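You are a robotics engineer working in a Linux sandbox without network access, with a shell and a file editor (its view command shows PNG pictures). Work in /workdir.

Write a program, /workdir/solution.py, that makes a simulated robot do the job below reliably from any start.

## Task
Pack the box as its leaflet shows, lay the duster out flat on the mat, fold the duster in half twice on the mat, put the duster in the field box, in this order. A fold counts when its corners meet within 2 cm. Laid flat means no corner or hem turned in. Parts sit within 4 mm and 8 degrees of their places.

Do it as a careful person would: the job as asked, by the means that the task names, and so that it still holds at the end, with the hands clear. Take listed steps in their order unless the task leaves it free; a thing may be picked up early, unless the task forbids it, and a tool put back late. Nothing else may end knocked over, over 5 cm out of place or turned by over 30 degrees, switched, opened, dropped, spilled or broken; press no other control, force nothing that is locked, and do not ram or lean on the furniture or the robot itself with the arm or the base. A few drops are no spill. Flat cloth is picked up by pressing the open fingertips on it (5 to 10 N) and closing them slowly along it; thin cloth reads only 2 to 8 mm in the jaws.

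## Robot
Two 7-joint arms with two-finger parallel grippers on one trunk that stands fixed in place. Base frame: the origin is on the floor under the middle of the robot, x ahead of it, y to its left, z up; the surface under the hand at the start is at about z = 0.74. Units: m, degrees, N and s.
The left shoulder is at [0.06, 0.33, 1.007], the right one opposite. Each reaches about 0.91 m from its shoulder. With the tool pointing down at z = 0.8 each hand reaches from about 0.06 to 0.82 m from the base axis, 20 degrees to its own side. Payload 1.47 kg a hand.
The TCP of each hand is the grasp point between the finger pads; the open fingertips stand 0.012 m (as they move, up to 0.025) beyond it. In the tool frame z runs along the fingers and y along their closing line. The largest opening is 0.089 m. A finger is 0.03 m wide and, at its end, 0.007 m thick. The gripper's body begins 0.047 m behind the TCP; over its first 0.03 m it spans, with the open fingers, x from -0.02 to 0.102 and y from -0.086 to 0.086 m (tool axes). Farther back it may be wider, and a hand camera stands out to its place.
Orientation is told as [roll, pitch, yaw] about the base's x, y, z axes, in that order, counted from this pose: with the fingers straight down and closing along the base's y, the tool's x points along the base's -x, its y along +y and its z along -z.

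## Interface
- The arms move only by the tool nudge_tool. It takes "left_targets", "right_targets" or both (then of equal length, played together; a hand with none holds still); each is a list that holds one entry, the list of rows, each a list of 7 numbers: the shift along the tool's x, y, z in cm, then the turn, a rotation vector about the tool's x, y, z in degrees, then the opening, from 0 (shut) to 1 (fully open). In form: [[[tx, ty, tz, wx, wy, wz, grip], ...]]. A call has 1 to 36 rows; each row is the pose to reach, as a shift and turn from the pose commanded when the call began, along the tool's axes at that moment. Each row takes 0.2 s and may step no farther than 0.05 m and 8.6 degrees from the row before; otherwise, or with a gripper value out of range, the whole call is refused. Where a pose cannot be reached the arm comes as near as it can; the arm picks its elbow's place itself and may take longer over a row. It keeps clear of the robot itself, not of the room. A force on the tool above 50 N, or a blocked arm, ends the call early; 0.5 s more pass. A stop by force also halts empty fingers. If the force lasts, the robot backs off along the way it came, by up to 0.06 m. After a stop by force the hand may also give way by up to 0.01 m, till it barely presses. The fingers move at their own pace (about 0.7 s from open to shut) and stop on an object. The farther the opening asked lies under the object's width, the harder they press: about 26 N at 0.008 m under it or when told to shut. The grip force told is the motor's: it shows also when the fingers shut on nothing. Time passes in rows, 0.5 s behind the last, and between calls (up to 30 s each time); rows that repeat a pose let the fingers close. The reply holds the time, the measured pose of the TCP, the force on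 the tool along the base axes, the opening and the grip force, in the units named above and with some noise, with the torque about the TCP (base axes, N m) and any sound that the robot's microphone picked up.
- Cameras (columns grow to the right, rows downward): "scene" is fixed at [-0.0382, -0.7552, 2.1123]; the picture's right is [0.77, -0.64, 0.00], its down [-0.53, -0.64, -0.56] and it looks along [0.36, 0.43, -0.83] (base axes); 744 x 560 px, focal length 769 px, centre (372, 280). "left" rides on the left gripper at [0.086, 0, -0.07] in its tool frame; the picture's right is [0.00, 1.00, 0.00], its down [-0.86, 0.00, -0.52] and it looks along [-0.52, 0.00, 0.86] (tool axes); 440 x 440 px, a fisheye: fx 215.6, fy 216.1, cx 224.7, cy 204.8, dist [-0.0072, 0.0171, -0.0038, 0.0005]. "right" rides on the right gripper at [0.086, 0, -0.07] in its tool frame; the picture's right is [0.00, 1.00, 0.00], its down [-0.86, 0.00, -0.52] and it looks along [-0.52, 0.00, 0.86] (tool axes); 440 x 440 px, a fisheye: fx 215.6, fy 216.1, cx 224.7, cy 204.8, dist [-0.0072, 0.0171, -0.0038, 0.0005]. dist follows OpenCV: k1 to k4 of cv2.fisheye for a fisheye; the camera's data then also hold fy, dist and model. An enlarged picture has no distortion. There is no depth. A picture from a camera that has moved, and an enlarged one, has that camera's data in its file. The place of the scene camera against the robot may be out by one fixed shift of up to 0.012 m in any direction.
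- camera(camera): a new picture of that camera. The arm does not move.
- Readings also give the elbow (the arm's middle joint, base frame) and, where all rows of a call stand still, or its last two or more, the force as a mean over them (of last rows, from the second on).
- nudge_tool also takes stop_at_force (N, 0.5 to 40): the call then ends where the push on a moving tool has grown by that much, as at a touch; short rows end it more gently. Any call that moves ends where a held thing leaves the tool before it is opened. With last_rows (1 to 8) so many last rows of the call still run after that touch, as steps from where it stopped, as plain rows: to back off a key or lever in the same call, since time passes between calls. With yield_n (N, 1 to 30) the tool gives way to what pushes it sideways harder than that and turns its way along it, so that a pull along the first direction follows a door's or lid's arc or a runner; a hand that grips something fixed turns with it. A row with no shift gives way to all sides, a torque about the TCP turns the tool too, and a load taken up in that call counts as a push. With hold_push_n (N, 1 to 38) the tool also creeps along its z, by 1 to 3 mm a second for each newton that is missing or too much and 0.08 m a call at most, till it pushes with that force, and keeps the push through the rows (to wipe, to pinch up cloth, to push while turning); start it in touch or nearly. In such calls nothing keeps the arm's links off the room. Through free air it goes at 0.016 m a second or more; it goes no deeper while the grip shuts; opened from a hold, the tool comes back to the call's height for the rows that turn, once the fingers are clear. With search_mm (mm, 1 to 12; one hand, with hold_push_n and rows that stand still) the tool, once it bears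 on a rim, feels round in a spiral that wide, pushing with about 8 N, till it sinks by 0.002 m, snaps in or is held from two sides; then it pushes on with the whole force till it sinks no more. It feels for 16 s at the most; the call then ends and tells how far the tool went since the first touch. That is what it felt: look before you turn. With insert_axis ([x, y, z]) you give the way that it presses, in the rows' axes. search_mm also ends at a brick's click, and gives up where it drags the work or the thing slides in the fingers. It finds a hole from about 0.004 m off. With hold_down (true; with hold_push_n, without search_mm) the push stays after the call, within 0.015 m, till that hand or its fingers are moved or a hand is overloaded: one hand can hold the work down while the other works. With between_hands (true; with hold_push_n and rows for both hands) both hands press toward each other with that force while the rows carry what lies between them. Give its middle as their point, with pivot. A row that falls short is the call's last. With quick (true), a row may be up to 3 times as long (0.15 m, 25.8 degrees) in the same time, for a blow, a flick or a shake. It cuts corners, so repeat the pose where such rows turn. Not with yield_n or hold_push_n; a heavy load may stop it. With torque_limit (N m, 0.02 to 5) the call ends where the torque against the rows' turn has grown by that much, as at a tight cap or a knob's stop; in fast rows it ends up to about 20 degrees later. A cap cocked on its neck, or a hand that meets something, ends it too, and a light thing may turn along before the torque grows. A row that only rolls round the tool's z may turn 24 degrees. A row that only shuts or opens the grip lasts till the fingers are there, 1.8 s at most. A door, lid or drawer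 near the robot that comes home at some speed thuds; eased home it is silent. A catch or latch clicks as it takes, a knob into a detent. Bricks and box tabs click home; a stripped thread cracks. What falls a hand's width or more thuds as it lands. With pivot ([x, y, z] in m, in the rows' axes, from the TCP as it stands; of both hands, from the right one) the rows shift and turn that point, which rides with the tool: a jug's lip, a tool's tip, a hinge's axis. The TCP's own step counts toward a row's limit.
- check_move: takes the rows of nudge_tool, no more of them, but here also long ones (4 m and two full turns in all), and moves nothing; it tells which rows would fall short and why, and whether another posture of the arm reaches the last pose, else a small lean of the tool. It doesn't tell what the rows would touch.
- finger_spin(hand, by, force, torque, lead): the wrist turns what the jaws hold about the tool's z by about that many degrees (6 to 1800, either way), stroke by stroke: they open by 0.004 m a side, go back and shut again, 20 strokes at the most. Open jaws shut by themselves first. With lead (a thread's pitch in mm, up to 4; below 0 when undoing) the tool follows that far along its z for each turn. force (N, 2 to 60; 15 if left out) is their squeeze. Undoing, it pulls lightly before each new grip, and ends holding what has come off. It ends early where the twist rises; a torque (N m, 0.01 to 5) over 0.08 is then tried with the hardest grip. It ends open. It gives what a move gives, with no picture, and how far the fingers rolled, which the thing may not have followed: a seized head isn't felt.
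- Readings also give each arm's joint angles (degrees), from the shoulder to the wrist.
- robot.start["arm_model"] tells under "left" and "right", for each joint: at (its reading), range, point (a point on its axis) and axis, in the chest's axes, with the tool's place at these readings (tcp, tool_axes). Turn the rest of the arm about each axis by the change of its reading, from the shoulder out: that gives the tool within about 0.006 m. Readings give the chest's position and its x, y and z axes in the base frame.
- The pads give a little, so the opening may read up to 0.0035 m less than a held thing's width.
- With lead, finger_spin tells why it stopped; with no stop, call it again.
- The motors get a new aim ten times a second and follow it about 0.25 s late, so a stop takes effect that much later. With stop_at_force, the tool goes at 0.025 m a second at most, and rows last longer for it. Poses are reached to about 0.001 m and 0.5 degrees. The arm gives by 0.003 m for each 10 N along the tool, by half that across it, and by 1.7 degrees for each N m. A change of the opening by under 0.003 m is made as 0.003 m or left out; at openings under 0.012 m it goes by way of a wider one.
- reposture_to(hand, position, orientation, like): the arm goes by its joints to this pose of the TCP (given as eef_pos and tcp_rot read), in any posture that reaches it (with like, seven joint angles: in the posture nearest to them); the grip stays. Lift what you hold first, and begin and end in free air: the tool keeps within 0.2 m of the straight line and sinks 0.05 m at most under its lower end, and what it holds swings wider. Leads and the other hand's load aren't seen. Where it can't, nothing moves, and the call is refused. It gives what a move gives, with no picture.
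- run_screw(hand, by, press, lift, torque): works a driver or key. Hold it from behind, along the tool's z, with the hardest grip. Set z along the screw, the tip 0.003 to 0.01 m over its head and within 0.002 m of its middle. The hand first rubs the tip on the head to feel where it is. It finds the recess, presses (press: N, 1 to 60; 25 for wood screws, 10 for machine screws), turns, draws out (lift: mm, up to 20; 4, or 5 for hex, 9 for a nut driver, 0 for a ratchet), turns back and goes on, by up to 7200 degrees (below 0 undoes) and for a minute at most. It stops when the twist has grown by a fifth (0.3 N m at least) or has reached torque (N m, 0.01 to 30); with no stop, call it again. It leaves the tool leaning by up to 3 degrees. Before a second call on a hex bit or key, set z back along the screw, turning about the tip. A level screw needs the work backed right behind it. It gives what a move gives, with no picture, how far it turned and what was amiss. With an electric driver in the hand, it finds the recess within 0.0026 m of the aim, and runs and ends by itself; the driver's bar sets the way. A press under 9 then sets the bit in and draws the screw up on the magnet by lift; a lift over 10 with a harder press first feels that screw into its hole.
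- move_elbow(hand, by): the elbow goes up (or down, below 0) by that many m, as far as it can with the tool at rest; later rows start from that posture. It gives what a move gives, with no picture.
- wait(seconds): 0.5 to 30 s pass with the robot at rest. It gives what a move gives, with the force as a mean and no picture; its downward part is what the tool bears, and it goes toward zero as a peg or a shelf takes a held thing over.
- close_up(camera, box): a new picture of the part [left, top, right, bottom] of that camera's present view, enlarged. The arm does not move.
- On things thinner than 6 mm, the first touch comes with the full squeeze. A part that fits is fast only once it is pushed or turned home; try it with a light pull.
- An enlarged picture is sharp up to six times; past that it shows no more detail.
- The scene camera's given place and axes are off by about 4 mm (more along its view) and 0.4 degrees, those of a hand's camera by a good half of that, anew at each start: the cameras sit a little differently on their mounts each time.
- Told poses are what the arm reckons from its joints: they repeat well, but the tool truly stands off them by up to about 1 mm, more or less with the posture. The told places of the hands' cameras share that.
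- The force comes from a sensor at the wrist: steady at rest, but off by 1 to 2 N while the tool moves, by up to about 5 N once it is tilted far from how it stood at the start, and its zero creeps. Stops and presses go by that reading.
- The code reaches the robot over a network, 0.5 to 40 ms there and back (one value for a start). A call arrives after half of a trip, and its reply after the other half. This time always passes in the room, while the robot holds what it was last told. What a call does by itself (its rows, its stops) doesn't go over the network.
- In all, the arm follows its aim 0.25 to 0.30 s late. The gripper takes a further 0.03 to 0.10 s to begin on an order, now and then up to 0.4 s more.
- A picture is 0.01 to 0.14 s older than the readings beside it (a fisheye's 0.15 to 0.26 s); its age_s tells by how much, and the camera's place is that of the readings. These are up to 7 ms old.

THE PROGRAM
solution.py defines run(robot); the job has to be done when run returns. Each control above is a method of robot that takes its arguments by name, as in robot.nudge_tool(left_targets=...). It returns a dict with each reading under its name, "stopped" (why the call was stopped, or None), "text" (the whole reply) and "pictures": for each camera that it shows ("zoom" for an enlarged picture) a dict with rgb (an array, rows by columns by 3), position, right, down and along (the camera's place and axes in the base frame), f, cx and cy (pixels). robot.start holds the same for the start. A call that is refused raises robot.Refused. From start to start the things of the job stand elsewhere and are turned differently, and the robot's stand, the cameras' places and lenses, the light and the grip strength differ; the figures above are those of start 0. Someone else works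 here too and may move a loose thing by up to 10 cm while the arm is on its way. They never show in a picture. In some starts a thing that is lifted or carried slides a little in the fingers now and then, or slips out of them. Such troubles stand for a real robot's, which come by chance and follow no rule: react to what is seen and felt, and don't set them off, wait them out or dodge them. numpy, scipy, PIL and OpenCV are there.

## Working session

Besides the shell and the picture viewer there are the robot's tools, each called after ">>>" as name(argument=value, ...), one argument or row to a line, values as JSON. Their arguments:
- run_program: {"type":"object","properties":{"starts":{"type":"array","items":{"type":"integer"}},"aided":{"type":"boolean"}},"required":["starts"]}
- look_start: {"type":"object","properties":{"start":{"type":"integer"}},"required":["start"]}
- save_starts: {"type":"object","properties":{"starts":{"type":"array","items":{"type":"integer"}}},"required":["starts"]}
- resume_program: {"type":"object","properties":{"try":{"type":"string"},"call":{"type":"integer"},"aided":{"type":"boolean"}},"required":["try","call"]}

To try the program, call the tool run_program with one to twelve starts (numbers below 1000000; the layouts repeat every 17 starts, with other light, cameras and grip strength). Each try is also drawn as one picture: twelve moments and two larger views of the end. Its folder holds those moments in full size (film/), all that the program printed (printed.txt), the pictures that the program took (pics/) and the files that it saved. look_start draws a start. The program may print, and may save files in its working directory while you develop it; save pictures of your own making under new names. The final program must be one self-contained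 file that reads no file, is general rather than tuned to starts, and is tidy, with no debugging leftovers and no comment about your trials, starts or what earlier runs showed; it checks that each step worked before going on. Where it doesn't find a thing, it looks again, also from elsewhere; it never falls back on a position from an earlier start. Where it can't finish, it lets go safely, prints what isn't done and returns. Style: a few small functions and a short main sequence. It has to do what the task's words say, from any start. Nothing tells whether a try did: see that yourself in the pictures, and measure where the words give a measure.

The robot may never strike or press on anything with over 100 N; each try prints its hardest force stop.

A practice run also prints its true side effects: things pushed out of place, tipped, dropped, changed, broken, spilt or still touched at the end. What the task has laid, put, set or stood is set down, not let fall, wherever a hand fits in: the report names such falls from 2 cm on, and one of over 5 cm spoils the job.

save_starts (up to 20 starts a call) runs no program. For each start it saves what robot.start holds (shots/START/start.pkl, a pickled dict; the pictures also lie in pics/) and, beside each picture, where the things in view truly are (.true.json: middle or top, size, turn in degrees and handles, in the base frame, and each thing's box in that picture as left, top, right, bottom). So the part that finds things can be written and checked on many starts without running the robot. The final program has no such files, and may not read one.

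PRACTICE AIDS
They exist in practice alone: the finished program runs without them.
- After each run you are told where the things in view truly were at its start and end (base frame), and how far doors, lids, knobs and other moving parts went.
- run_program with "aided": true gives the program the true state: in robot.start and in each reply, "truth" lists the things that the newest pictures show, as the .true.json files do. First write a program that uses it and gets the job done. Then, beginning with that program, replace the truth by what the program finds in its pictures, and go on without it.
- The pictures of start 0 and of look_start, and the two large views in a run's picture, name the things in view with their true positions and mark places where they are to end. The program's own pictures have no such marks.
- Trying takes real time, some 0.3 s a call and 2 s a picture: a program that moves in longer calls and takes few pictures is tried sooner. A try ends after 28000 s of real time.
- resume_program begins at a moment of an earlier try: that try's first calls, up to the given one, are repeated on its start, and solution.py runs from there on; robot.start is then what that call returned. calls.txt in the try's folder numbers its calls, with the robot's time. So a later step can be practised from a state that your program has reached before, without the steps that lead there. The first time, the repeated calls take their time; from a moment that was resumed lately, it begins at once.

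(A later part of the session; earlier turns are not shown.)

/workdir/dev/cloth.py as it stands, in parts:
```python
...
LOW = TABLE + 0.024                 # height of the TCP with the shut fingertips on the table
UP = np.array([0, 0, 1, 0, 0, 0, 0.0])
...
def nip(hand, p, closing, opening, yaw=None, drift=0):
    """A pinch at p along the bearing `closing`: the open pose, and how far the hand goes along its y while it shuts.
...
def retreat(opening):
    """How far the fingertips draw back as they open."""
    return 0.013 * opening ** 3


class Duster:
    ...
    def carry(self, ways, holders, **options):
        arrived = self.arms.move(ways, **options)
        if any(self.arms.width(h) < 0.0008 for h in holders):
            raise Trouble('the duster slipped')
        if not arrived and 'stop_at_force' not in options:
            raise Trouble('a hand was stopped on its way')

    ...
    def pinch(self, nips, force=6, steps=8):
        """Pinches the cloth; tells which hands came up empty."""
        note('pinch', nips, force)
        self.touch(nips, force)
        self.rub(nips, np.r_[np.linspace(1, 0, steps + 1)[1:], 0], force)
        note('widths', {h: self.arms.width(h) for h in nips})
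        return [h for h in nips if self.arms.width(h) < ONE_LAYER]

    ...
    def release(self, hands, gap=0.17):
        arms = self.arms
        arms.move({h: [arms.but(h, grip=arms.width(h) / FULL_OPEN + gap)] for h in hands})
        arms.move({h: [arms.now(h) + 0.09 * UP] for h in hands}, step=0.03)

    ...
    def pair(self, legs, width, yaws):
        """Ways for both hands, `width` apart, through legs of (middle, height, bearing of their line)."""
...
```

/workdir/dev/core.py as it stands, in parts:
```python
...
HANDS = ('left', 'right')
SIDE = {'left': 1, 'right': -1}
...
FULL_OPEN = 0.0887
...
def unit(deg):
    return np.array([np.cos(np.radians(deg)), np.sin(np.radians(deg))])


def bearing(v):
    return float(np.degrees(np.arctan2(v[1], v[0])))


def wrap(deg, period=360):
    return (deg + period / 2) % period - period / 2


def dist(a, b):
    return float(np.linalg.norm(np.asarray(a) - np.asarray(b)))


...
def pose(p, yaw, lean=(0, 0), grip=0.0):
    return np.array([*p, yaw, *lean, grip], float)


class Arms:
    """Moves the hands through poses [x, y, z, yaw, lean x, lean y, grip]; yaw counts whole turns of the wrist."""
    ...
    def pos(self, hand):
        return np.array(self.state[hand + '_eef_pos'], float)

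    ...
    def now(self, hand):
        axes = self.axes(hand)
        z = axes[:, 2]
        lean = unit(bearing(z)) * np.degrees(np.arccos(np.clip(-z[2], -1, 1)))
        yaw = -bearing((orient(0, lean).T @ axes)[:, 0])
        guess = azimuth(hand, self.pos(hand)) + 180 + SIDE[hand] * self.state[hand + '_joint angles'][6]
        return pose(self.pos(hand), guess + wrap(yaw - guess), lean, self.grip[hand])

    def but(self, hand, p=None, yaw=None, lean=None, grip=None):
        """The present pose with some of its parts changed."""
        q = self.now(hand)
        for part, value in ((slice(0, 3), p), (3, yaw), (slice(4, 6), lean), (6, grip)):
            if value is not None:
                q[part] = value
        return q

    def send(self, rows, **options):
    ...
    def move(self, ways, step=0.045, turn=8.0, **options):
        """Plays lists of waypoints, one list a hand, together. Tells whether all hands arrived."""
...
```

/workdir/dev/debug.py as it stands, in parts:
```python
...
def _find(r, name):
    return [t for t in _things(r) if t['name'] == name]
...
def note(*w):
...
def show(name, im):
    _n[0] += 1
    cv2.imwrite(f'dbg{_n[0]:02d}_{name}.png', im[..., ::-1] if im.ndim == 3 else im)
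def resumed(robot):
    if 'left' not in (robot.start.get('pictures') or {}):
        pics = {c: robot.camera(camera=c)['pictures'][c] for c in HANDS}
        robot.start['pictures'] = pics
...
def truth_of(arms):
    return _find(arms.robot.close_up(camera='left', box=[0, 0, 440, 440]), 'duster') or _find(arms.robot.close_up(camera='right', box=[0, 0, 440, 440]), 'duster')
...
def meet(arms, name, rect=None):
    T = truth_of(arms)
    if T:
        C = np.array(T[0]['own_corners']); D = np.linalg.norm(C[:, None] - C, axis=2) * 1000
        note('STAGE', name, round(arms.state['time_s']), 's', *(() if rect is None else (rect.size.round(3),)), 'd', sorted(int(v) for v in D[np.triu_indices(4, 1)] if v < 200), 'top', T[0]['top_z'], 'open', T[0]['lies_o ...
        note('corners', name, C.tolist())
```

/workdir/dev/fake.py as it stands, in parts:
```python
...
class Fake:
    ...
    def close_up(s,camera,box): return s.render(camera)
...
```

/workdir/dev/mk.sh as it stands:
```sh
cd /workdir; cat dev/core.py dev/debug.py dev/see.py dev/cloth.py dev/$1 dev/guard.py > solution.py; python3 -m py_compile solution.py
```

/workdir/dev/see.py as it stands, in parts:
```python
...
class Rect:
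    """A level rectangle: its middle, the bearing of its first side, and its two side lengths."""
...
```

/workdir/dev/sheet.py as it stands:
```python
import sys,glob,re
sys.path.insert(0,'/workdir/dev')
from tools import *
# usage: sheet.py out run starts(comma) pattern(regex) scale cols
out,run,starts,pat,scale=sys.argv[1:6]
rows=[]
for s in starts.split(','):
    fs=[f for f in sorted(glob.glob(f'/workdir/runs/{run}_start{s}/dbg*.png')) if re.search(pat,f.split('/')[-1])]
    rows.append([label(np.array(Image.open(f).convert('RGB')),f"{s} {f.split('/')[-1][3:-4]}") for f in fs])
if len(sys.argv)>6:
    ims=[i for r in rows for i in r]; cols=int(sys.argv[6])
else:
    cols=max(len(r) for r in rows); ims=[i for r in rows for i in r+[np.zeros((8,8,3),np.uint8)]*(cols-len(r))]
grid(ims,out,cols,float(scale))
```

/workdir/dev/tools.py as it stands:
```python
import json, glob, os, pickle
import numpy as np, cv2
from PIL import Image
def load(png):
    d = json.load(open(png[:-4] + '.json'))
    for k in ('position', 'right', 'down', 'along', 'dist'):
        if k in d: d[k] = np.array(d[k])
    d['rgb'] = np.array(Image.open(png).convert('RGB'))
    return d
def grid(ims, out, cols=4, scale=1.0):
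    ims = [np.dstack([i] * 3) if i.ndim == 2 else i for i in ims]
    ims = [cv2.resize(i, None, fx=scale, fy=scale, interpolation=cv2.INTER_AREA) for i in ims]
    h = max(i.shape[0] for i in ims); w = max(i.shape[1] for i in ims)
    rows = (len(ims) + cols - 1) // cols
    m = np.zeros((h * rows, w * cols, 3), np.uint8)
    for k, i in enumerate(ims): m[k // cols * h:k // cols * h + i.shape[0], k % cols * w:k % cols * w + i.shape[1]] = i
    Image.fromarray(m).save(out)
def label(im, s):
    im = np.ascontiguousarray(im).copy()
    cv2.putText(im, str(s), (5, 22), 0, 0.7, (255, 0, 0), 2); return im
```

View /workdir/tmp/m.png

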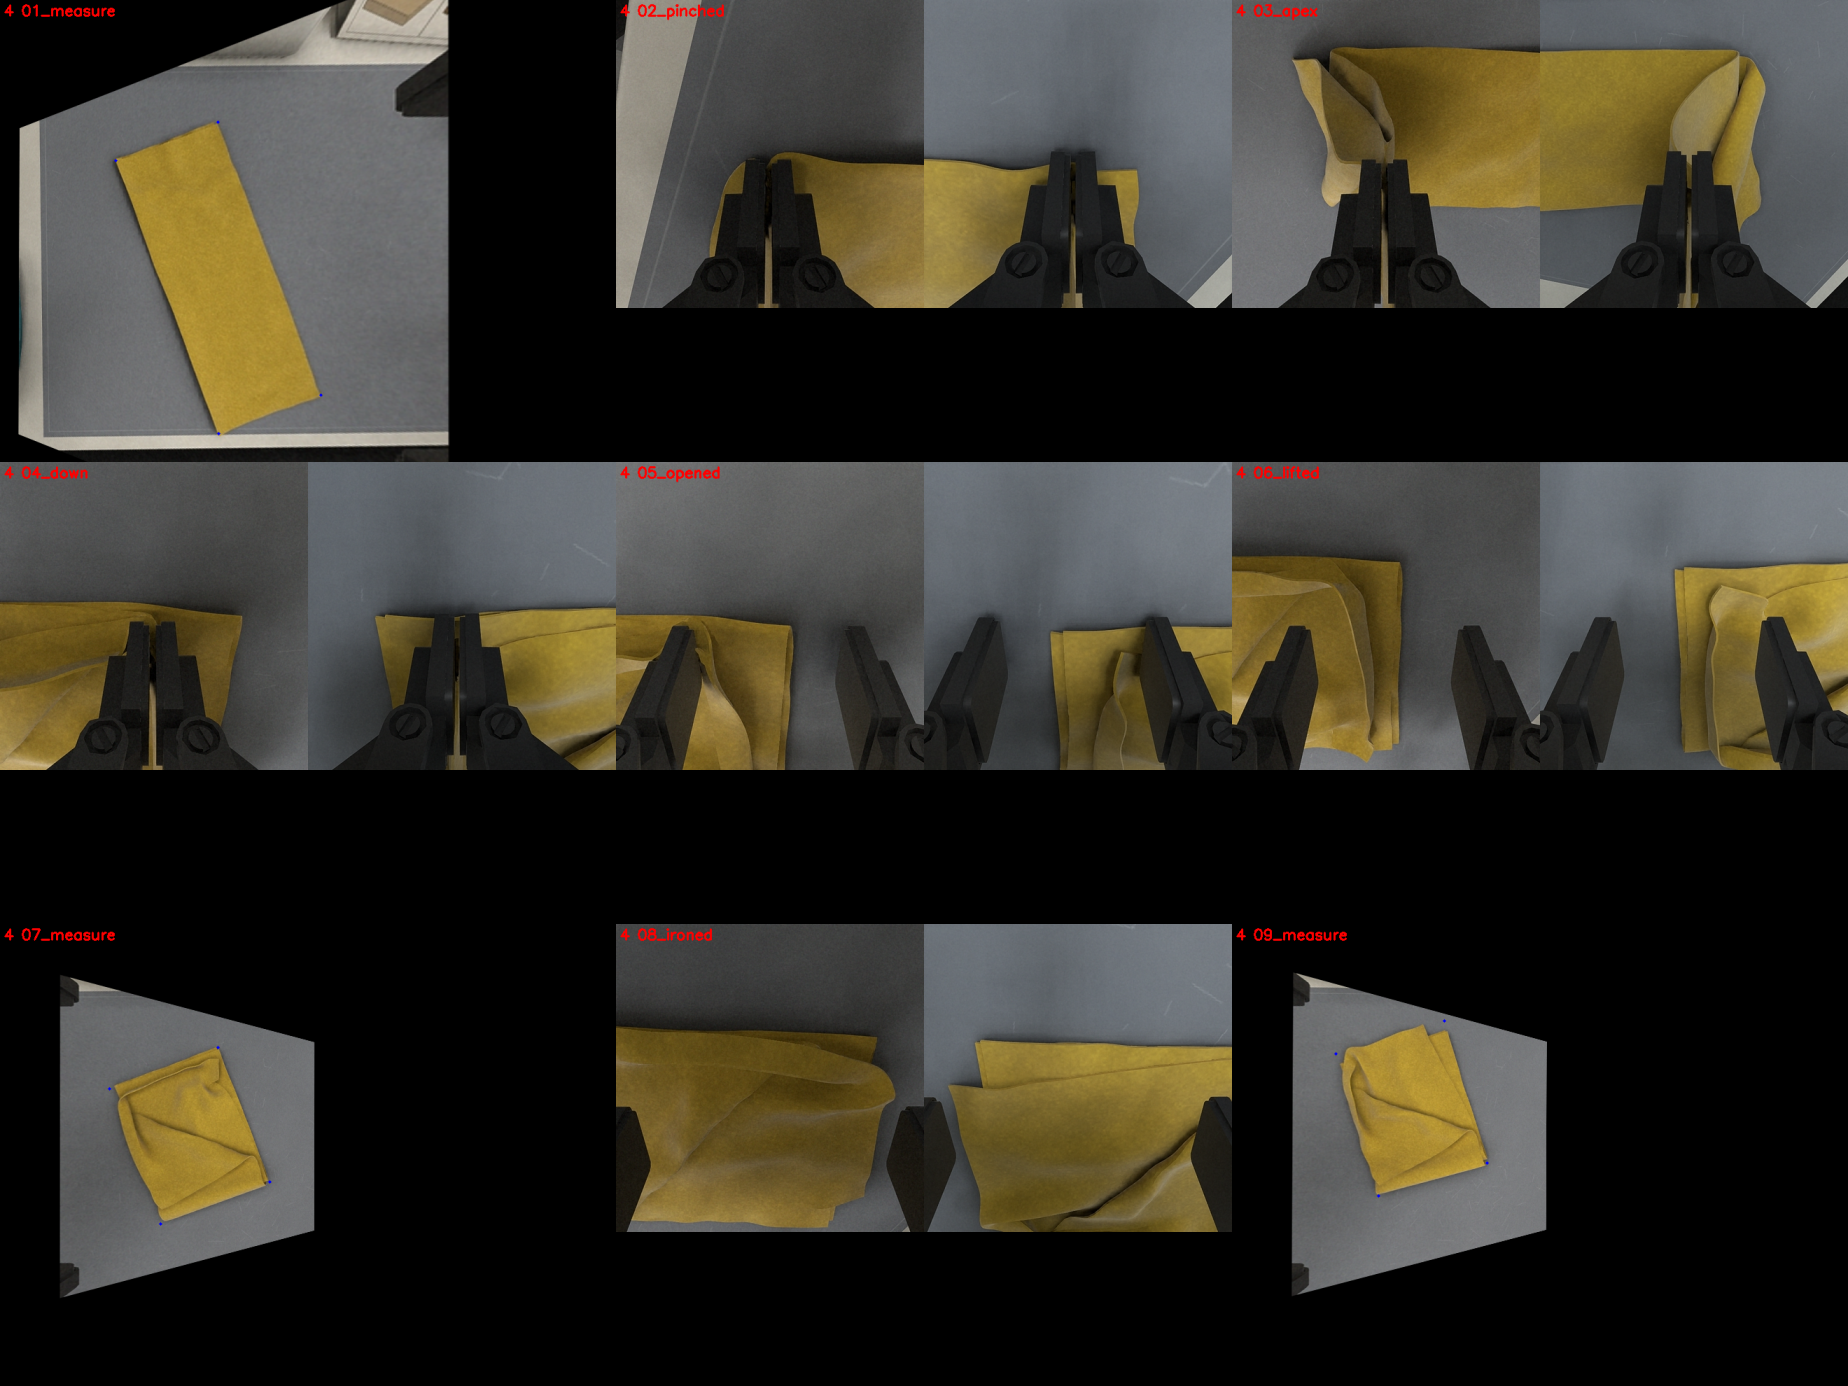

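```bash
cd /workdir && cat >> dev/debug.py <<'E'
def side(arms, name, hands=HANDS, box=(125, 110, 325, 310)):
    ims = []
    for h in hands:
        reply = arms.robot.close_up(camera=h, box=list(box))
        ims.append(reply['pictures']['zoom']['rgb'])
    T = _find(reply, 'duster')
    note('SIDE', name, {h: arms.width(h) for h in HANDS}, T and T[0]['own_corners'])
    show(name, np.hstack(ims))
E
cat > dev/x2.py <<'E'


def run(robot):
    resumed(robot)
    arms = Arms(robot)
    d = Duster(arms, [0.482, 0.024])
    rect = Rect(0.4405, 0.072, 20.2, 0.418, 0.157)
    line = 90 + wrap(rect.angle, 180)
    ends = {h: rect.centre + SIDE[h] * (rect.size[1] / 2 - 0.012) * unit(line) + 0.002 * unit(line - 90) for h in HANDS}
    yaws = {h: line + 90 + 90 * SIDE[h] for h in HANDS}
    d.pinch({h: nip(h, ends[h], line + 90, 0.6, yaws[h]) for h in HANDS}, 5, 10)
    side(arms, 'pinched')
    width = dist(arms.pos('left')[:2], arms.pos('right')[:2]) - 0.002
    u = unit(line - 90)
    def go(legs, **k):
        d.carry(d.pair([(rect.centre + s * u, z, line) for s, z in legs], width, yaws), HANDS, **k)
    go([(0, 0.12)], step=0.03)
    side(arms, 'half')
    go([(0, 0.205)], step=0.03)
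    side(arms, 'hang')
    go([(0.13, 0.205), (0.13, 0.185)], step=0.03)
    side(arms, 'touch')
    go([(0.07, 0.155)], step=0.025)
    side(arms, 'drag')
    go([(-0.02, 0.08)], step=0.025)
    side(arms, 'drag2')
    go([(-0.095, 0.02), (-0.13, 0.008)], step=0.025)
    side(arms, 'down')
    d.release(HANDS)
    side(arms, 'lifted')
    meet(arms, 'fold2')
E
bash dev/mk.sh x2.py
```

```text
(no output)
```

>>> resume_program(
  try="020_start4",
  call=83,
  aided=true,
)

```text
start 4: the program ran to its end; ended at 184 s after 32 calls; force stops 0; side effects: none; picture: runs/022_start4/film.png
truly, at the start (base frame, m): flight pack middle [0.573, -0.399, 0.795], turned -76.0 degrees; flight pack middle [0.629, -0.392, 0.795], turned -90.0 degrees; glue bottle middle [0.649, -0.498, 0.791], turned 60.0 degrees; propeller tube middle [0.657, -0.307, 0.807], turned -171.0 degrees; cell checker middle [0.582, -0.488, 0.778], turned 131.0 degrees; duster middle [0.688, 0.021, 0.763], its own corners [[0.624, 0.107, 0.741], [0.597, 0.017, 0.748], [0.799, -0.068, 0.741], [0.64, 0.078, 0.784]], 18% lying open; mat top [0.482, 0.024, 0.74], turned -90.0 degrees; field box top [0.343, -0.421, 0.746], turned -90.0 degrees; field box middle [0.375, -0.421, 0.763], turned -90.0 degrees; field box leaflet middle [0.861, -0.318, 0.873], turned -95.0 degrees; teal t-shirt middle [0.881, 0.114, 0.779], its own corners (two of the hem, then the upper outer ends) [[0.8, 0.119, 0.746], [0.876, 0.137, 0.745], [0.897, 0.015, 0.745], [0.82, 0.187, 0.747]], the middle of its top edge [0.973, 0.061, 0.746], 17% lying open; laundry tub middle [0.872, 0.104, 0.782], turned -90.0 degrees; folded teal t-shirt middle [0.378, 0.461, 0.771], turned -89.0 degrees; folded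 teal t-shirt middle [0.376, 0.453, 0.75], turned -91.0 degrees
truly, at the end (base frame, m): flight pack middle [0.573, -0.399, 0.795], turned -76.0 degrees; flight pack middle [0.629, -0.392, 0.795], turned -90.0 degrees; glue bottle middle [0.649, -0.498, 0.791], turned 60.0 degrees; propeller tube middle [0.657, -0.307, 0.807], turned -171.0 degrees; cell checker middle [0.582, -0.488, 0.778], turned 131.0 degrees; duster middle [0.401, 0.071, 0.748], its own corners [[0.529, 0.085, 0.743], [0.517, 0.014, 0.747], [0.493, 0.03, 0.742], [0.471, 0.089, 0.741]], 29% lying open; mat top [0.482, 0.024, 0.74], turned -90.0 degrees; field box top [0.343, -0.421, 0.746], turned -90.0 degrees; folded teal t-shirt middle [0.376, 0.453, 0.75], turned -91.0 degrees; folded teal t-shirt middle [0.378, 0.461, 0.771], turned -89.0 degrees; field box middle [0.375, -0.421, 0.763], turned -90.0 degrees
```

```bash
cd /workdir && grep -E "^SIDE|STAGE|NOTE|Error|Trouble" runs/022_start4/log.txt | cut -c1-250; python3 dev/sheet.py tmp/m.png 022 4 '.' 0.6 4
```

```text
SIDE pinched {'left': 0.0052, 'right': 0.0108} [[0.651, 0.07, 0.743], [0.643, 0.06, 0.748], [0.291, -0.06, 0.746], [0.295, -0.054, 0.741]]
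SIDE half {'left': 0.0032, 'right': 0.0108} [[0.584, 0.044, 0.742], [0.574, 0.033, 0.746], [0.348, -0.035, 0.747], [0.35, -0.03, 0.741]]
SIDE hang {'left': 0.0032, 'right': 0.0108} [[0.485, 0.029, 0.741], [0.478, -0.003, 0.763], [0.442, 0.012, 0.75], [0.426, 0.041, 0.741]]
SIDE touch {'left': 0.0032, 'right': 0.0108} [[0.569, 0.079, 0.741], [0.593, 0.049, 0.741], [0.571, 0.06, 0.741], [0.536, 0.094, 0.741]]
SIDE drag {'left': 0.0032, 'right': 0.0108} [[0.568, 0.078, 0.741], [0.6, 0.047, 0.741], [0.572, 0.061, 0.741], [0.536, 0.094, 0.741]]
SIDE drag2 {'left': 0.0032, 'right': 0.0108} [[0.562, 0.075, 0.741], [0.594, 0.035, 0.741], [0.559, 0.052, 0.741], [0.527, 0.092, 0.741]]
SIDE down {'left': 0.0036, 'right': 0.0108} [[0.53, 0.085, 0.743], [0.517, 0.014, 0.748], [0.494, 0.03, 0.742], [0.471, 0.089, 0.741]]
SIDE lifted {'left': 0.0184, 'right': 0.026} [[0.529, 0.085, 0.743], [0.517, 0.014, 0.747], [0.493, 0.03, 0.742], [0.471, 0.089, 0.741]]
STAGE fold2 184 s d [29, 58, 62, 65, 72, 88] top 0.77 open 0.29
```

View /workdir/tmp/m.png

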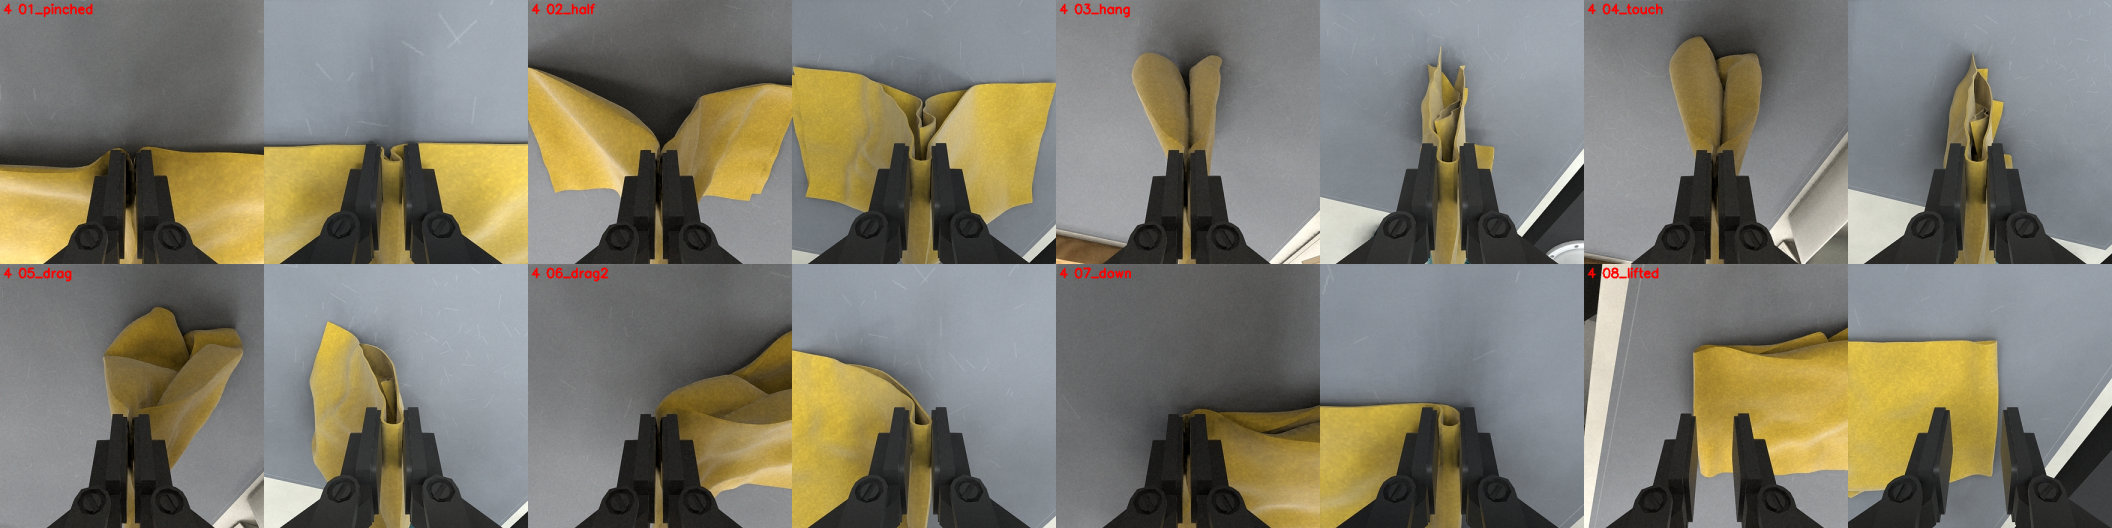

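```bash
cd /workdir && cat > dev/x3.py <<'E'


def scoop(d, hems, depth, opening, force, leans, steps=10):
    """hems: {hand: (point, inward bearing, yaw)}"""
    arms = d.arms
    def at(h, t):
        p, b, yaw = hems[h]
        lean = np.interp(t, [0, 1], leans)
        xy = p + unit(b) * (depth - opening * (1 - t) * FULL_OPEN / 2 - 0.024 * np.sin(np.radians(lean)))
        return pose([*xy, LOW + 0.003], yaw, unit(b) * lean, opening * (1 - t))
    d.carry({h: [at(h, 0) + 0.1 * UP] for h in hems}, (), quick=True)
    d.carry({h: [at(h, 0) + 0.02 * UP, at(h, 0)] for h in hems}, ())
    arms.send({h: [at(h, 0)] * 4 for h in hems}, hold_push_n=force)
    rows = {}
    for h in hems:
        dz = arms.pos(h)[2] - at(h, 0)[2]
        rows[h] = [at(h, t) + (dz + retreat(opening * (1 - 0)) - retreat(opening * (1 - t))) * UP for t in np.r_[np.linspace(0, 1, steps + 1)[1:], 1]]
    arms.send(rows, hold_push_n=force)


def run(robot):
    resumed(robot)
    arms = Arms(robot)
    d = Duster(arms, [0.482, 0.024])
    rect = Rect(0.4405, 0.072, 20.2, 0.416, 0.157)
    along = wrap(rect.angle, 180)
    u, v = unit(along), unit(along + 90)
    L, W = rect.size
    depth = 0.035
    yaws = {h: along + 180 + 90 * SIDE[h] for h in HANDS}
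    hems = {h: (rect.centre - L / 2 * u + SIDE[h] * (W / 2 - 0.012) * v, along, yaws[h]) for h in HANDS}
    scoop(d, hems, depth, 0.5, 6, (4, 8))
    side(arms, 'pinched')
    q = {h: arms.now(h) for h in HANDS}
    run = L - 2 * depth + 0.008
    def at(s, z):
        return {h: pose([*(q[h][:2] + s * run * u - SIDE[h] * 0.001 * v), LOW + z], q[h][3]) for h in HANDS}
    def go(legs, **k):
        ps = [at(*l) for l in legs]
        d.carry({h: [p[h] for p in ps] for h in HANDS}, HANDS, **k)
    go([(0.03, 0.04)], step=0.025)
    side(arms, 'up')
    go([(0.25, 0.11), (0.5, 0.14)], step=0.025)
    side(arms, 'apex')
    go([(0.75, 0.09), (0.95, 0.03), (1, 0.012)], step=0.025)
    side(arms, 'down')
    arms.send({h: [arms.but(h, [*arms.pos(h)[:2], LOW + 0.008])] * 4 for h in HANDS}, hold_push_n=3)
    arms.send({h: [arms.now(h) + [*(u * 0.4 * t * FULL_OPEN / 2), -retreat(0.4 * t), 0, 0, 0, 0.4 * t] for t in np.r_[np.linspace(0.25, 1, 5), 1]] for h in HANDS}, hold_push_n=3)
    side(arms, 'opened')
    arms.move({h: [arms.now(h) + 0.003 * UP, arms.now(h) + [*(0.05 * u), 0.003, 0, 0, 0, 0]] for h in HANDS}, step=0.006)
    arms.move({h: [arms.now(h) + 0.04 * UP] for h in HANDS})
    side(arms, 'ploughed')
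    meet(arms, 'fold2')
E
bash dev/mk.sh x3.py
```

```text
(no output)
```

>>> resume_program(
  try="020_start4",
  call=83,
  aided=true,
)

```text
start 4: the program ran to its end; ended at 181 s after 27 calls; force stops 0; side effects: none; picture: runs/023_start4/film.png
truly, at the start (base frame, m): flight pack middle [0.573, -0.399, 0.795], turned -76.0 degrees; flight pack middle [0.629, -0.392, 0.795], turned -90.0 degrees; glue bottle middle [0.649, -0.498, 0.791], turned 60.0 degrees; propeller tube middle [0.657, -0.307, 0.807], turned -171.0 degrees; cell checker middle [0.582, -0.488, 0.778], turned 131.0 degrees; duster middle [0.688, 0.021, 0.763], its own corners [[0.624, 0.107, 0.741], [0.597, 0.017, 0.748], [0.799, -0.068, 0.741], [0.64, 0.078, 0.784]], 18% lying open; mat top [0.482, 0.024, 0.74], turned -90.0 degrees; field box top [0.343, -0.421, 0.746], turned -90.0 degrees; field box middle [0.375, -0.421, 0.763], turned -90.0 degrees; field box leaflet middle [0.861, -0.318, 0.873], turned -95.0 degrees; teal t-shirt middle [0.881, 0.114, 0.779], its own corners (two of the hem, then the upper outer ends) [[0.8, 0.119, 0.746], [0.876, 0.137, 0.745], [0.897, 0.015, 0.745], [0.82, 0.187, 0.747]], the middle of its top edge [0.973, 0.061, 0.746], 17% lying open; laundry tub middle [0.872, 0.104, 0.782], turned -90.0 degrees; folded teal t-shirt middle [0.378, 0.461, 0.771], turned -89.0 degrees; folded teal t-shirt middle [0.376, 0.453, 0.75], turned -91.0 degrees
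truly, at the end (base frame, m): flight pack middle [0.629, -0.392, 0.795], turned -90.0 degrees; glue bottle middle [0.649, -0.498, 0.791], turned 60.0 degrees; propeller tube middle [0.657, -0.307, 0.807], turned -171.0 degrees; duster middle [0.541, 0.116, 0.744], its own corners [[0.669, 0.074, 0.742], [0.666, 0.069, 0.745], [0.663, 0.079, 0.749], [0.463, 0.174, 0.742]], 27% lying open; mat top [0.482, 0.024, 0.74], turned -90.0 degrees; laundry tub middle [0.872, 0.104, 0.782], turned -90.0 degrees; teal t-shirt middle [0.881, 0.114, 0.779], its own corners (two of the hem, then the upper outer ends) [[0.8, 0.119, 0.746], [0.876, 0.137, 0.745], [0.897, 0.015, 0.745], [0.82, 0.187, 0.747]], the middle of its top edge [0.973, 0.061, 0.746], 17% lying open; folded teal t-shirt middle [0.378, 0.461, 0.771], turned -89.0 degrees; folded teal t-shirt middle [0.376, 0.453, 0.75], turned -91.0 degrees; field box leaflet middle [0.861, -0.318, 0.873], turned -95.0 degrees
```

```bash
cd /workdir && grep -E "^SIDE|STAGE|NOTE|Error|Trouble" runs/023_start4/log.txt | cut -c1-250; python3 dev/sheet.py tmp/m.png 023 4 '.' 0.8 3
```

```text
SIDE pinched {'left': 0.0027, 'right': 0.0027} [[0.665, 0.075, 0.742], [0.662, 0.07, 0.745], [0.3, -0.052, 0.756], [0.297, -0.054, 0.74]]
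SIDE up {'left': 0.0027, 'right': 0.0027} [[0.665, 0.075, 0.742], [0.662, 0.07, 0.745], [0.308, -0.05, 0.792], [0.273, -0.047, 0.741]]
SIDE apex {'left': 0.0027, 'right': 0.0027} [[0.665, 0.075, 0.742], [0.662, 0.07, 0.745], [0.466, 0.009, 0.893], [0.384, 0.121, 0.75]]
SIDE down {'left': 0.0027, 'right': 0.0027} [[0.666, 0.075, 0.742], [0.662, 0.071, 0.745], [0.631, 0.069, 0.766], [0.45, 0.162, 0.746]]
SIDE opened {'left': 0.0352, 'right': 0.0356} [[0.667, 0.075, 0.741], [0.664, 0.07, 0.743], [0.649, 0.072, 0.752], [0.451, 0.164, 0.745]]
  NOTE ['right hand out of reach, approached as far as the arm can: row 4 (row 4: the arm is stretched; short by 0.006 m and 0.0 degrees)']
SIDE ploughed {'left': 0.0352, 'right': 0.0352} [[0.669, 0.074, 0.742], [0.666, 0.069, 0.745], [0.663, 0.079, 0.749], [0.463, 0.174, 0.742]]
STAGE fold2 181 s d [6, 10, 11] top 0.763 open 0.27
```

View /workdir/tmp/m.png

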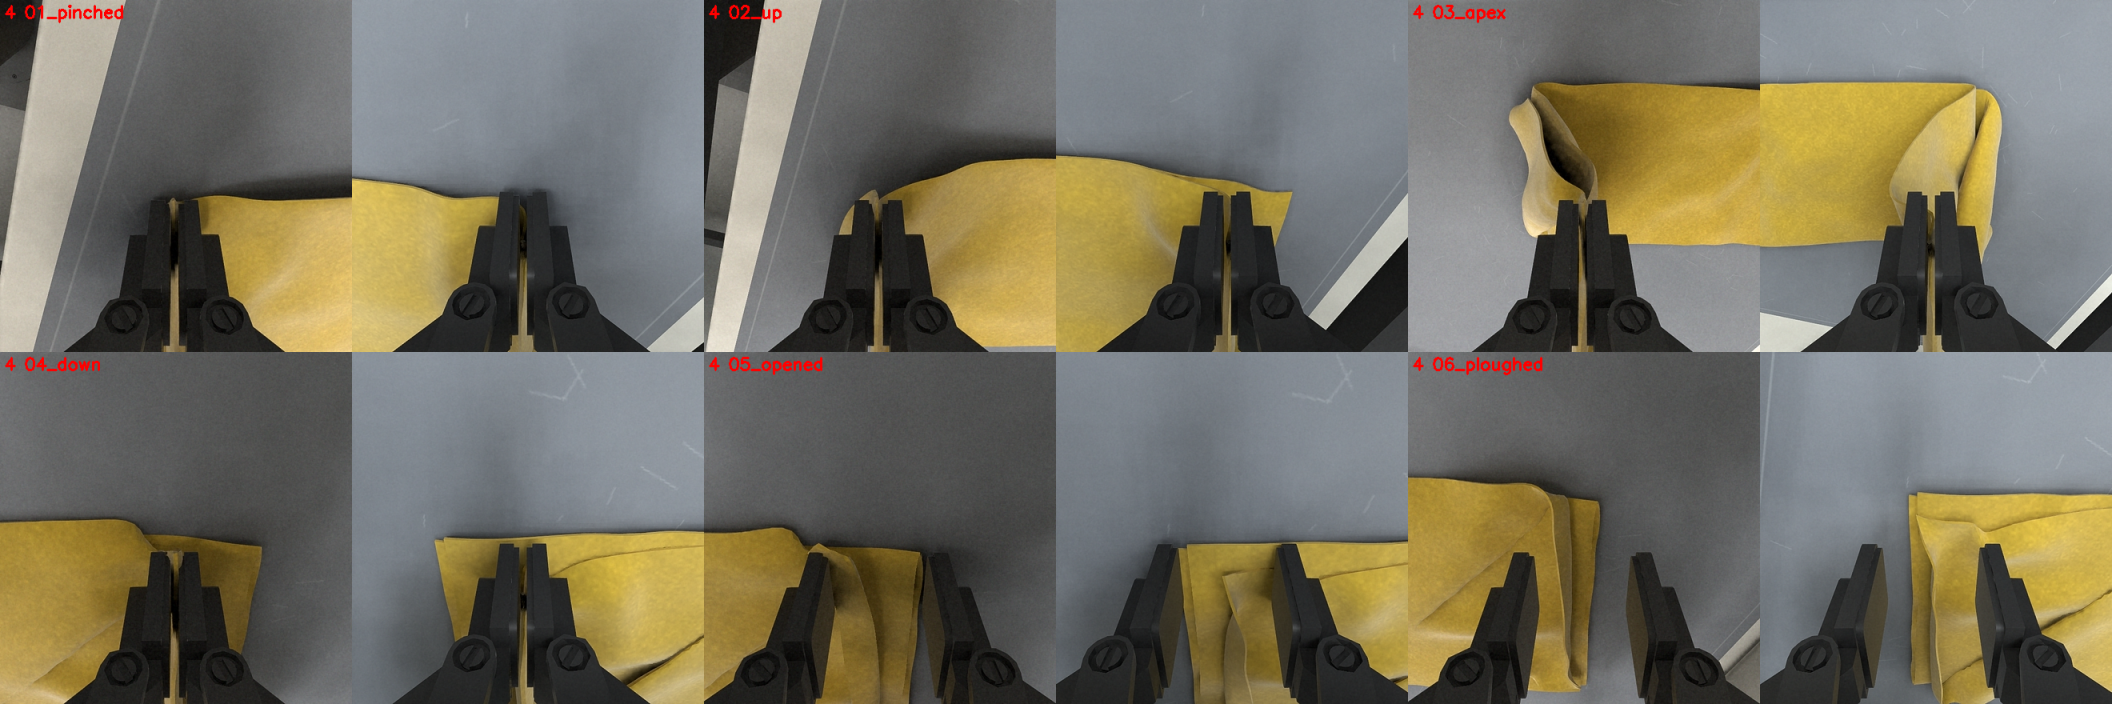

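```bash
cd /workdir && cat > dev/x4.py <<'E'


def corners(arms):
    return np.array(truth_of(arms)[0]['own_corners'])


def trial(d, specs, name):
    """specs: {hand: (point, inward bearing, yaw, depth, opening, leans)}"""
    arms = d.arms
    force = specs.pop('force')
    def at(h, t):
        p, b, yaw, depth, opening, leans = specs[h]
        lean = np.interp(t, np.linspace(0, 1, len(leans)), leans)
        xy = p + unit(b) * (depth - opening * (1 - t) * FULL_OPEN / 2 - 0.024 * np.sin(np.radians(lean)))
        return pose([*xy, LOW + 0.003 - retreat(opening * (1 - t))], yaw + wrap(b + 90 - yaw, 180), unit(b) * lean, opening * (1 - t))
    d.carry({h: [at(h, 0) + 0.05 * UP] for h in specs}, (), quick=True)
    d.carry({h: [at(h, 0) + 0.02 * UP, at(h, 0)] for h in specs}, ())
    arms.send({h: [at(h, 0)] * 4 for h in specs}, hold_push_n=force)
    note('TOUCH', name, {h: (arms.pos(h)[2], arms.force(h)[2], round(float(np.array(arms.state[h + '_torque'])[:2] @ unit(specs[h][1] + 90)), 3)) for h in specs})
    dz = {h: arms.pos(h)[2] - at(h, 0)[2] for h in specs}
    arms.send({h: [at(h, t) + dz[h] * UP for t in np.r_[np.linspace(0, 1, 11)[1:], 1]] for h in specs}, hold_push_n=force)
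    w0 = {h: arms.width(h) for h in specs}
    arms.move({h: [arms.now(h) + [*(0.015 * unit(specs[h][1])), 0.045, 0, 0, 0, 0]] for h in specs})
    side(arms, name, box=(155, 140, 295, 280))
    C = corners(arms)
    note('TRIAL', name, w0, {h: arms.width(h) for h in specs}, 'z far', C[:2, 2], 'near', C[2:, 2])
    d.carry({h: [at(h, 1)] for h in specs}, ())
    arms.send({h: [at(h, 1)] * 3 for h in specs}, hold_push_n=4)
    dz = {h: arms.pos(h)[2] - at(h, 1)[2] for h in specs}
    arms.send({h: [at(h, t) + dz[h] * UP for t in np.linspace(0.8, -0.3, 8)] for h in specs}, hold_push_n=4)
    arms.move({h: [arms.now(h) + 0.04 * UP] for h in specs})
    note('AFTER', corners(arms).tolist())


def spec(arms, h, kind, depth, opening, leans):
    C = corners(arms)[:, :2]
    pair = C[:2] if h == 'left' else C[2:]
    along = bearing(C[:2].mean(0) - C[2:].mean(0))
    inward = along + 180 * (h == 'left')
    u, v = unit(inward), unit(along + 90)
    corner = u * (pair @ u).min() + v * (pair @ v).min()
    if kind == 'hem':
        return corner + 0.013 * v, inward, 180 + 90 * SIDE[h], depth, opening, leans
    return corner, bearing(u + v), 180 + 60 * SIDE[h], depth, opening, leans


def run(robot):
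    resumed(robot)
    arms = Arms(robot)
    d = Duster(arms, [0.482, 0.024])
    for name, force, left, right in TRIALS:
        trial(d, dict(force=force, left=spec(arms, 'left', *left), right=spec(arms, 'right', *right)), name)
E
cat > dev/t.py <<'E'
TRIALS = [('a', 10, ('diag', 0.045, 0.58, (2, 3, 5)), ('hem', 0.042, 0.55, (2, 3, 5))),
          ('b', 6, ('hem', 0.042, 0.36, (0, 0)), ('hem', 0.066, 0.62, (0, 0))),
          ('c', 10, ('hem', 0.055, 0.7, (1.5, 2.5, 5)), ('diag', 0.058, 0.72, (1.5, 2.5, 5)))]
E
cat dev/t.py dev/x4.py > dev/x.py; bash dev/mk.sh x.py
```

```text
(no output)
```

>>> resume_program(
  try="020_start4",
  call=83,
  aided=true,
)

```text
start 4: the program ran to its end; ended at 199 s after 47 calls; force stops 0; side effects: none; picture: runs/024_start4/film.png
truly, at the start (base frame, m): flight pack middle [0.573, -0.399, 0.795], turned -76.0 degrees; flight pack middle [0.629, -0.392, 0.795], turned -90.0 degrees; glue bottle middle [0.649, -0.498, 0.791], turned 60.0 degrees; propeller tube middle [0.657, -0.307, 0.807], turned -171.0 degrees; cell checker middle [0.582, -0.488, 0.778], turned 131.0 degrees; duster middle [0.688, 0.021, 0.763], its own corners [[0.624, 0.107, 0.741], [0.597, 0.017, 0.748], [0.799, -0.068, 0.741], [0.64, 0.078, 0.784]], 18% lying open; mat top [0.482, 0.024, 0.74], turned -90.0 degrees; field box top [0.343, -0.421, 0.746], turned -90.0 degrees; field box middle [0.375, -0.421, 0.763], turned -90.0 degrees; field box leaflet middle [0.861, -0.318, 0.873], turned -95.0 degrees; teal t-shirt middle [0.881, 0.114, 0.779], its own corners (two of the hem, then the upper outer ends) [[0.8, 0.119, 0.746], [0.876, 0.137, 0.745], [0.897, 0.015, 0.745], [0.82, 0.187, 0.747]], the middle of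 its top edge [0.973, 0.061, 0.746], 17% lying open; laundry tub middle [0.872, 0.104, 0.782], turned -90.0 degrees; folded teal t-shirt middle [0.378, 0.461, 0.771], turned -89.0 degrees; folded teal t-shirt middle [0.376, 0.453, 0.75], turned -91.0 degrees
truly, at the end (base frame, m): flight pack middle [0.573, -0.399, 0.795], turned -76.0 degrees; flight pack middle [0.629, -0.392, 0.795], turned -90.0 degrees; glue bottle middle [0.649, -0.498, 0.791], turned 60.0 degrees; propeller tube middle [0.657, -0.307, 0.807], turned -171.0 degrees; cell checker middle [0.582, -0.488, 0.778], turned 131.0 degrees; duster middle [0.439, 0.068, 0.745], its own corners [[0.604, 0.062, 0.741], [0.627, 0.072, 0.741], [0.297, -0.037, 0.741], [0.305, -0.023, 0.741]], 46% lying open; mat top [0.482, 0.024, 0.74], turned -90.0 degrees; field box top [0.343, -0.421, 0.746], turned -90.0 degrees; laundry tub middle [0.872, 0.104, 0.782], turned -90.0 degrees; teal t-shirt middle [0.881, 0.114, 0.779], its own corners (two of the hem, then the upper outer ends) [[0.8, 0.119, 0.746], [0.876, 0.137, 0.745], [0.897, 0.015, 0.745], [0.82, 0.187, 0.747]], the middle of its top edge [0.973, 0.061, 0.746], 17% lying open; field box middle [0.375, -0.421, 0.763], turned -90.0 degrees; folded teal t-shirt middle [0.376, 0.453, 0.75], turned -91.0 degrees
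```

```bash
cd /workdir && grep -E "^TRIAL|^TOUCH|^AFTER|STAGE|NOTE|Error|Trouble" runs/024_start4/log.txt | sed 's/np.float64//g' | cut -c1-250; python3 dev/sheet.py tmp/m.png 024 4 '.' 0.8 3
```

```text
TOUCH a {'left': ((0.7628), (11.8), -0.224), 'right': ((0.7641), (11.3), 0.028)}
TRIAL a {'left': 0.0027, 'right': 0.0084} {'left': 0.0027, 'right': 0.0064} z far [0.782 0.791] near [0.793 0.741]
AFTER [[0.648, 0.087, 0.753], [0.646, 0.079, 0.744], [0.297, -0.057, 0.756], [0.269, -0.071, 0.741]]
TOUCH b {'left': ((0.767), (6.9), -0.05), 'right': ((0.7643), (5.5), -0.186)}
TRIAL b {'left': 0.0064, 'right': 0.0056} {'left': 0.0064, 'right': 0.0056} z far [0.765 0.773] near [0.811 0.772]
AFTER [[0.646, 0.083, 0.745], [0.642, 0.076, 0.741], [0.296, -0.054, 0.752], [0.301, -0.049, 0.741]]
TOUCH c {'left': ((0.7612), (10.5), -0.188), 'right': ((0.7608), (8.8), -0.012)}
TRIAL c {'left': 0.0044, 'right': 0.0068} {'left': 0.0044, 'right': 0.0068} z far [0.779 0.789] near [0.794 0.775]
AFTER [[0.604, 0.062, 0.741], [0.627, 0.072, 0.741], [0.297, -0.037, 0.741], [0.305, -0.023, 0.741]]
```

View /workdir/tmp/m.png

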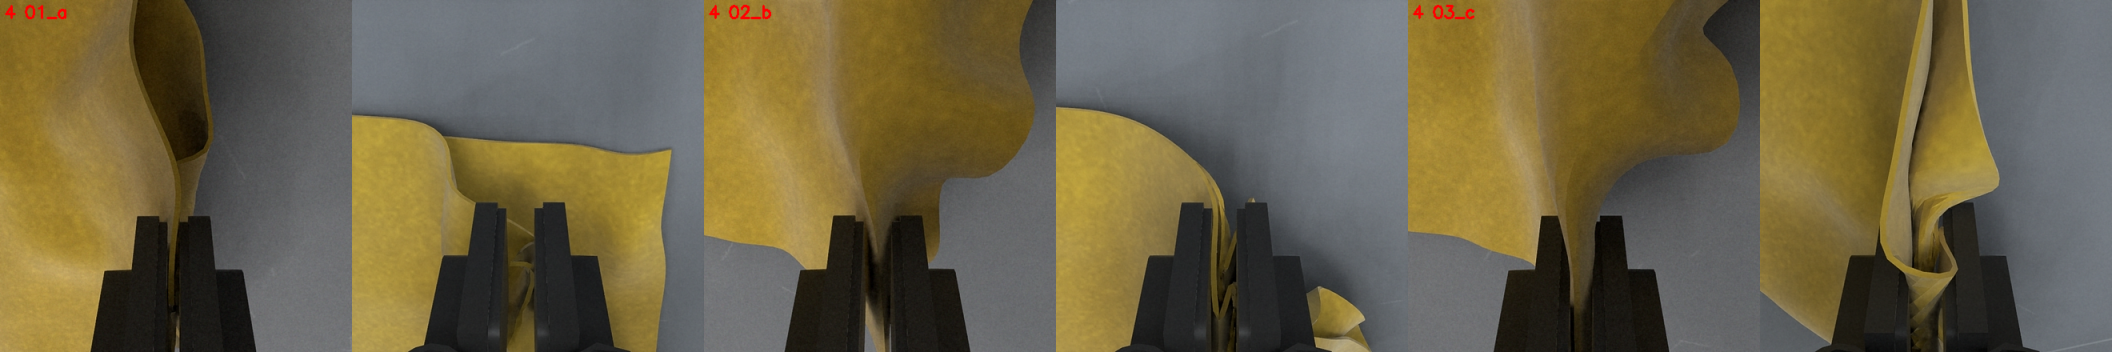

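```bash
cd /workdir && cat > dev/x5.py <<'E'


def scoop(d, specs, force):
    """specs: {hand: (point, inward bearing, yaw, depth, opening, leans)}"""
    arms = d.arms
    def at(h, t):
        p, b, yaw, depth, opening, leans = specs[h]
        lean = np.interp(t, np.linspace(0, 1, len(leans)), leans)
        xy = p + unit(b) * (depth - opening * (1 - t) * FULL_OPEN / 2 - 0.024 * np.sin(np.radians(lean)))
        return pose([*xy, LOW + 0.003 - retreat(opening * (1 - t))], yaw + wrap(b + 90 - yaw, 180), unit(b) * lean, opening * (1 - t))
    d.carry({h: [at(h, 0) + 0.08 * UP] for h in specs}, (), quick=True)
    d.carry({h: [at(h, 0) + 0.02 * UP, at(h, 0)] for h in specs}, ())
    arms.send({h: [at(h, 0)] * 4 for h in specs}, hold_push_n=force)
    note('TOUCH', {h: (arms.pos(h)[2], arms.force(h)[2], round(float(np.array(arms.state[h + '_torque'])[:2] @ unit(specs[h][1] + 90)), 3)) for h in specs})
    dz = {h: arms.pos(h)[2] - at(h, 0)[2] for h in specs}
    arms.send({h: [at(h, t) + dz[h] * UP for t in np.r_[np.linspace(0, 1, 11)[1:], 1]] for h in specs}, hold_push_n=force)


def fold_over(d, rect, skew, depth, opening, leans, force, ahead):
    arms = d.arms
    along = wrap(rect.angle, 180)
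    u, v = unit(along), unit(along + 90)
    L, W = rect.size
    end = rect.centre - L / 2 * u
    inset = 0.013 * (1 - skew / 45)
    scoop(d, {'left': (end + (W / 2 - 0.011) * v, along, along + 270, 0.036, 0.5, (2, 3, 5)),
              'right': (end - (W / 2 - inset) * v, along + skew, along + 90 + skew, depth, opening, leans)}, force)
    side(arms, 'pinched')
    q = {h: arms.now(h) for h in HANDS}
    turn = {'left': 0, 'right': -2 * skew}
    def at(h, s, z):
        run = 2 * (rect.centre - q[h][:2]) @ u + ahead
        return pose([*(q[h][:2] + s * run * u), LOW + z], q[h][3] + turn[h] * np.clip(2 * s - 0.5, 0, 1))
    def go(legs, **k):
        d.carry({h: [at(h, *l) for l in legs] for h in HANDS}, HANDS, **k)
    go([(0.04, 0.045)], step=0.025)
    side(arms, 'up')
    go([(0.25, 0.11), (0.5, 0.14)], step=0.025)
    side(arms, 'apex')
    go([(0.75, 0.09), (0.95, 0.03), (1, 0.012)], step=0.025)
    side(arms, 'down')
    out = {'left': u, 'right': unit(along - skew)}
    arms.send({h: [arms.but(h, [*arms.pos(h)[:2], LOW + 0.008])] * 4 for h in HANDS}, hold_push_n=3)
    arms.send({h: [arms.now(h) + [*(out[h] * 0.4 * t * FULL_OPEN / 2), -retreat(0.4 * t), 0, 0, 0, 0.4 * t] for t in np.r_[np.linspace(0.25, 1, 5), 1]] for h in HANDS}, hold_push_n=3)
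    side(arms, 'opened')
    arms.move({h: [arms.now(h) + 0.003 * UP, arms.now(h) + [*(0.045 * out[h]), 0.003, 0, 0, 0, 0]] for h in HANDS}, step=0.006)
    arms.move({h: [arms.now(h) + 0.04 * UP] for h in HANDS})
    side(arms, 'ploughed')
    meet(arms, 'fold2')


def run(robot):
    resumed(robot)
    arms = Arms(robot)
    d = Duster(arms, [0.482, 0.024])
    fold_over(d, Rect(0.4405, 0.072, 20.2, 0.416, 0.157), *PARAMS)
E
echo "PARAMS = (45, 0.046, 0.58, (2, 3, 5), 10, 0.008)" > dev/t.py
cat dev/t.py dev/x5.py > dev/x.py; bash dev/mk.sh x.py
cat > dev/see1.sh <<'E'
cd /workdir; r=$(ls -d runs/* | tail -1); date; echo $r; grep -E "^SIDE|^TOUCH|^TRIAL|STAGE|NOTE|Error|Trouble" $r/log.txt | sed 's/np.float64//g' | cut -c1-250; b=${r##*/}; python3 dev/sheet.py tmp/m.png ${b%%_*} ${b##*start} "${1:-.}" ${2:-0.7} ${3:-3}
E
```

```text
(no output)
```

>>> resume_program(
  try="020_start4",
  call=83,
  aided=true,
)

```text
start 4: the program ran to its end; ended at 182 s after 27 calls; force stops 0; side effects: none; picture: runs/025_start4/film.png
truly, at the start (base frame, m): flight pack middle [0.573, -0.399, 0.795], turned -76.0 degrees; flight pack middle [0.629, -0.392, 0.795], turned -90.0 degrees; glue bottle middle [0.649, -0.498, 0.791], turned 60.0 degrees; propeller tube middle [0.657, -0.307, 0.807], turned -171.0 degrees; cell checker middle [0.582, -0.488, 0.778], turned 131.0 degrees; duster middle [0.688, 0.021, 0.763], its own corners [[0.624, 0.107, 0.741], [0.597, 0.017, 0.748], [0.799, -0.068, 0.741], [0.64, 0.078, 0.784]], 18% lying open; mat top [0.482, 0.024, 0.74], turned -90.0 degrees; field box top [0.343, -0.421, 0.746], turned -90.0 degrees; field box middle [0.375, -0.421, 0.763], turned -90.0 degrees; field box leaflet middle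 [0.861, -0.318, 0.873], turned -95.0 degrees; teal t-shirt middle [0.881, 0.114, 0.779], its own corners (two of the hem, then the upper outer ends) [[0.8, 0.119, 0.746], [0.876, 0.137, 0.745], [0.897, 0.015, 0.745], [0.82, 0.187, 0.747]], the middle of its top edge [0.973, 0.061, 0.746], 17% lying open; laundry tub middle [0.872, 0.104, 0.782], turned -90.0 degrees; folded teal t-shirt middle [0.378, 0.461, 0.771], turned -89.0 degrees; folded teal t-shirt middle [0.376, 0.453, 0.75], turned -91.0 degrees
truly, at the end (base frame, m): flight pack middle [0.629, -0.392, 0.795], turned -90.0 degrees; glue bottle middle [0.649, -0.498, 0.791], turned 60.0 degrees; propeller tube middle [0.657, -0.307, 0.807], turned -171.0 degrees; duster middle [0.552, 0.109, 0.744], its own corners [[0.666, 0.075, 0.741], [0.664, 0.07, 0.742], [0.675, 0.078, 0.748], [0.648, 0.082, 0.756]], 26% lying open; mat top [0.482, 0.024, 0.74], turned -90.0 degrees; laundry tub middle [0.872, 0.104, 0.782], turned -90.0 degrees; teal t-shirt middle [0.881, 0.114, 0.779], its own corners (two of the hem, then the upper outer ends) [[0.8, 0.119, 0.746], [0.876, 0.137, 0.745], [0.897, 0.015, 0.745], [0.82, 0.187, 0.747]], the middle of its top edge [0.973, 0.061, 0.746], 17% lying open; folded teal t-shirt middle [0.378, 0.461, 0.771], turned -89.0 degrees; folded teal t-shirt middle [0.376, 0.453, 0.75], turned -91.0 degrees; field box leaflet middle [0.861, -0.318, 0.873], turned -95.0 degrees
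```

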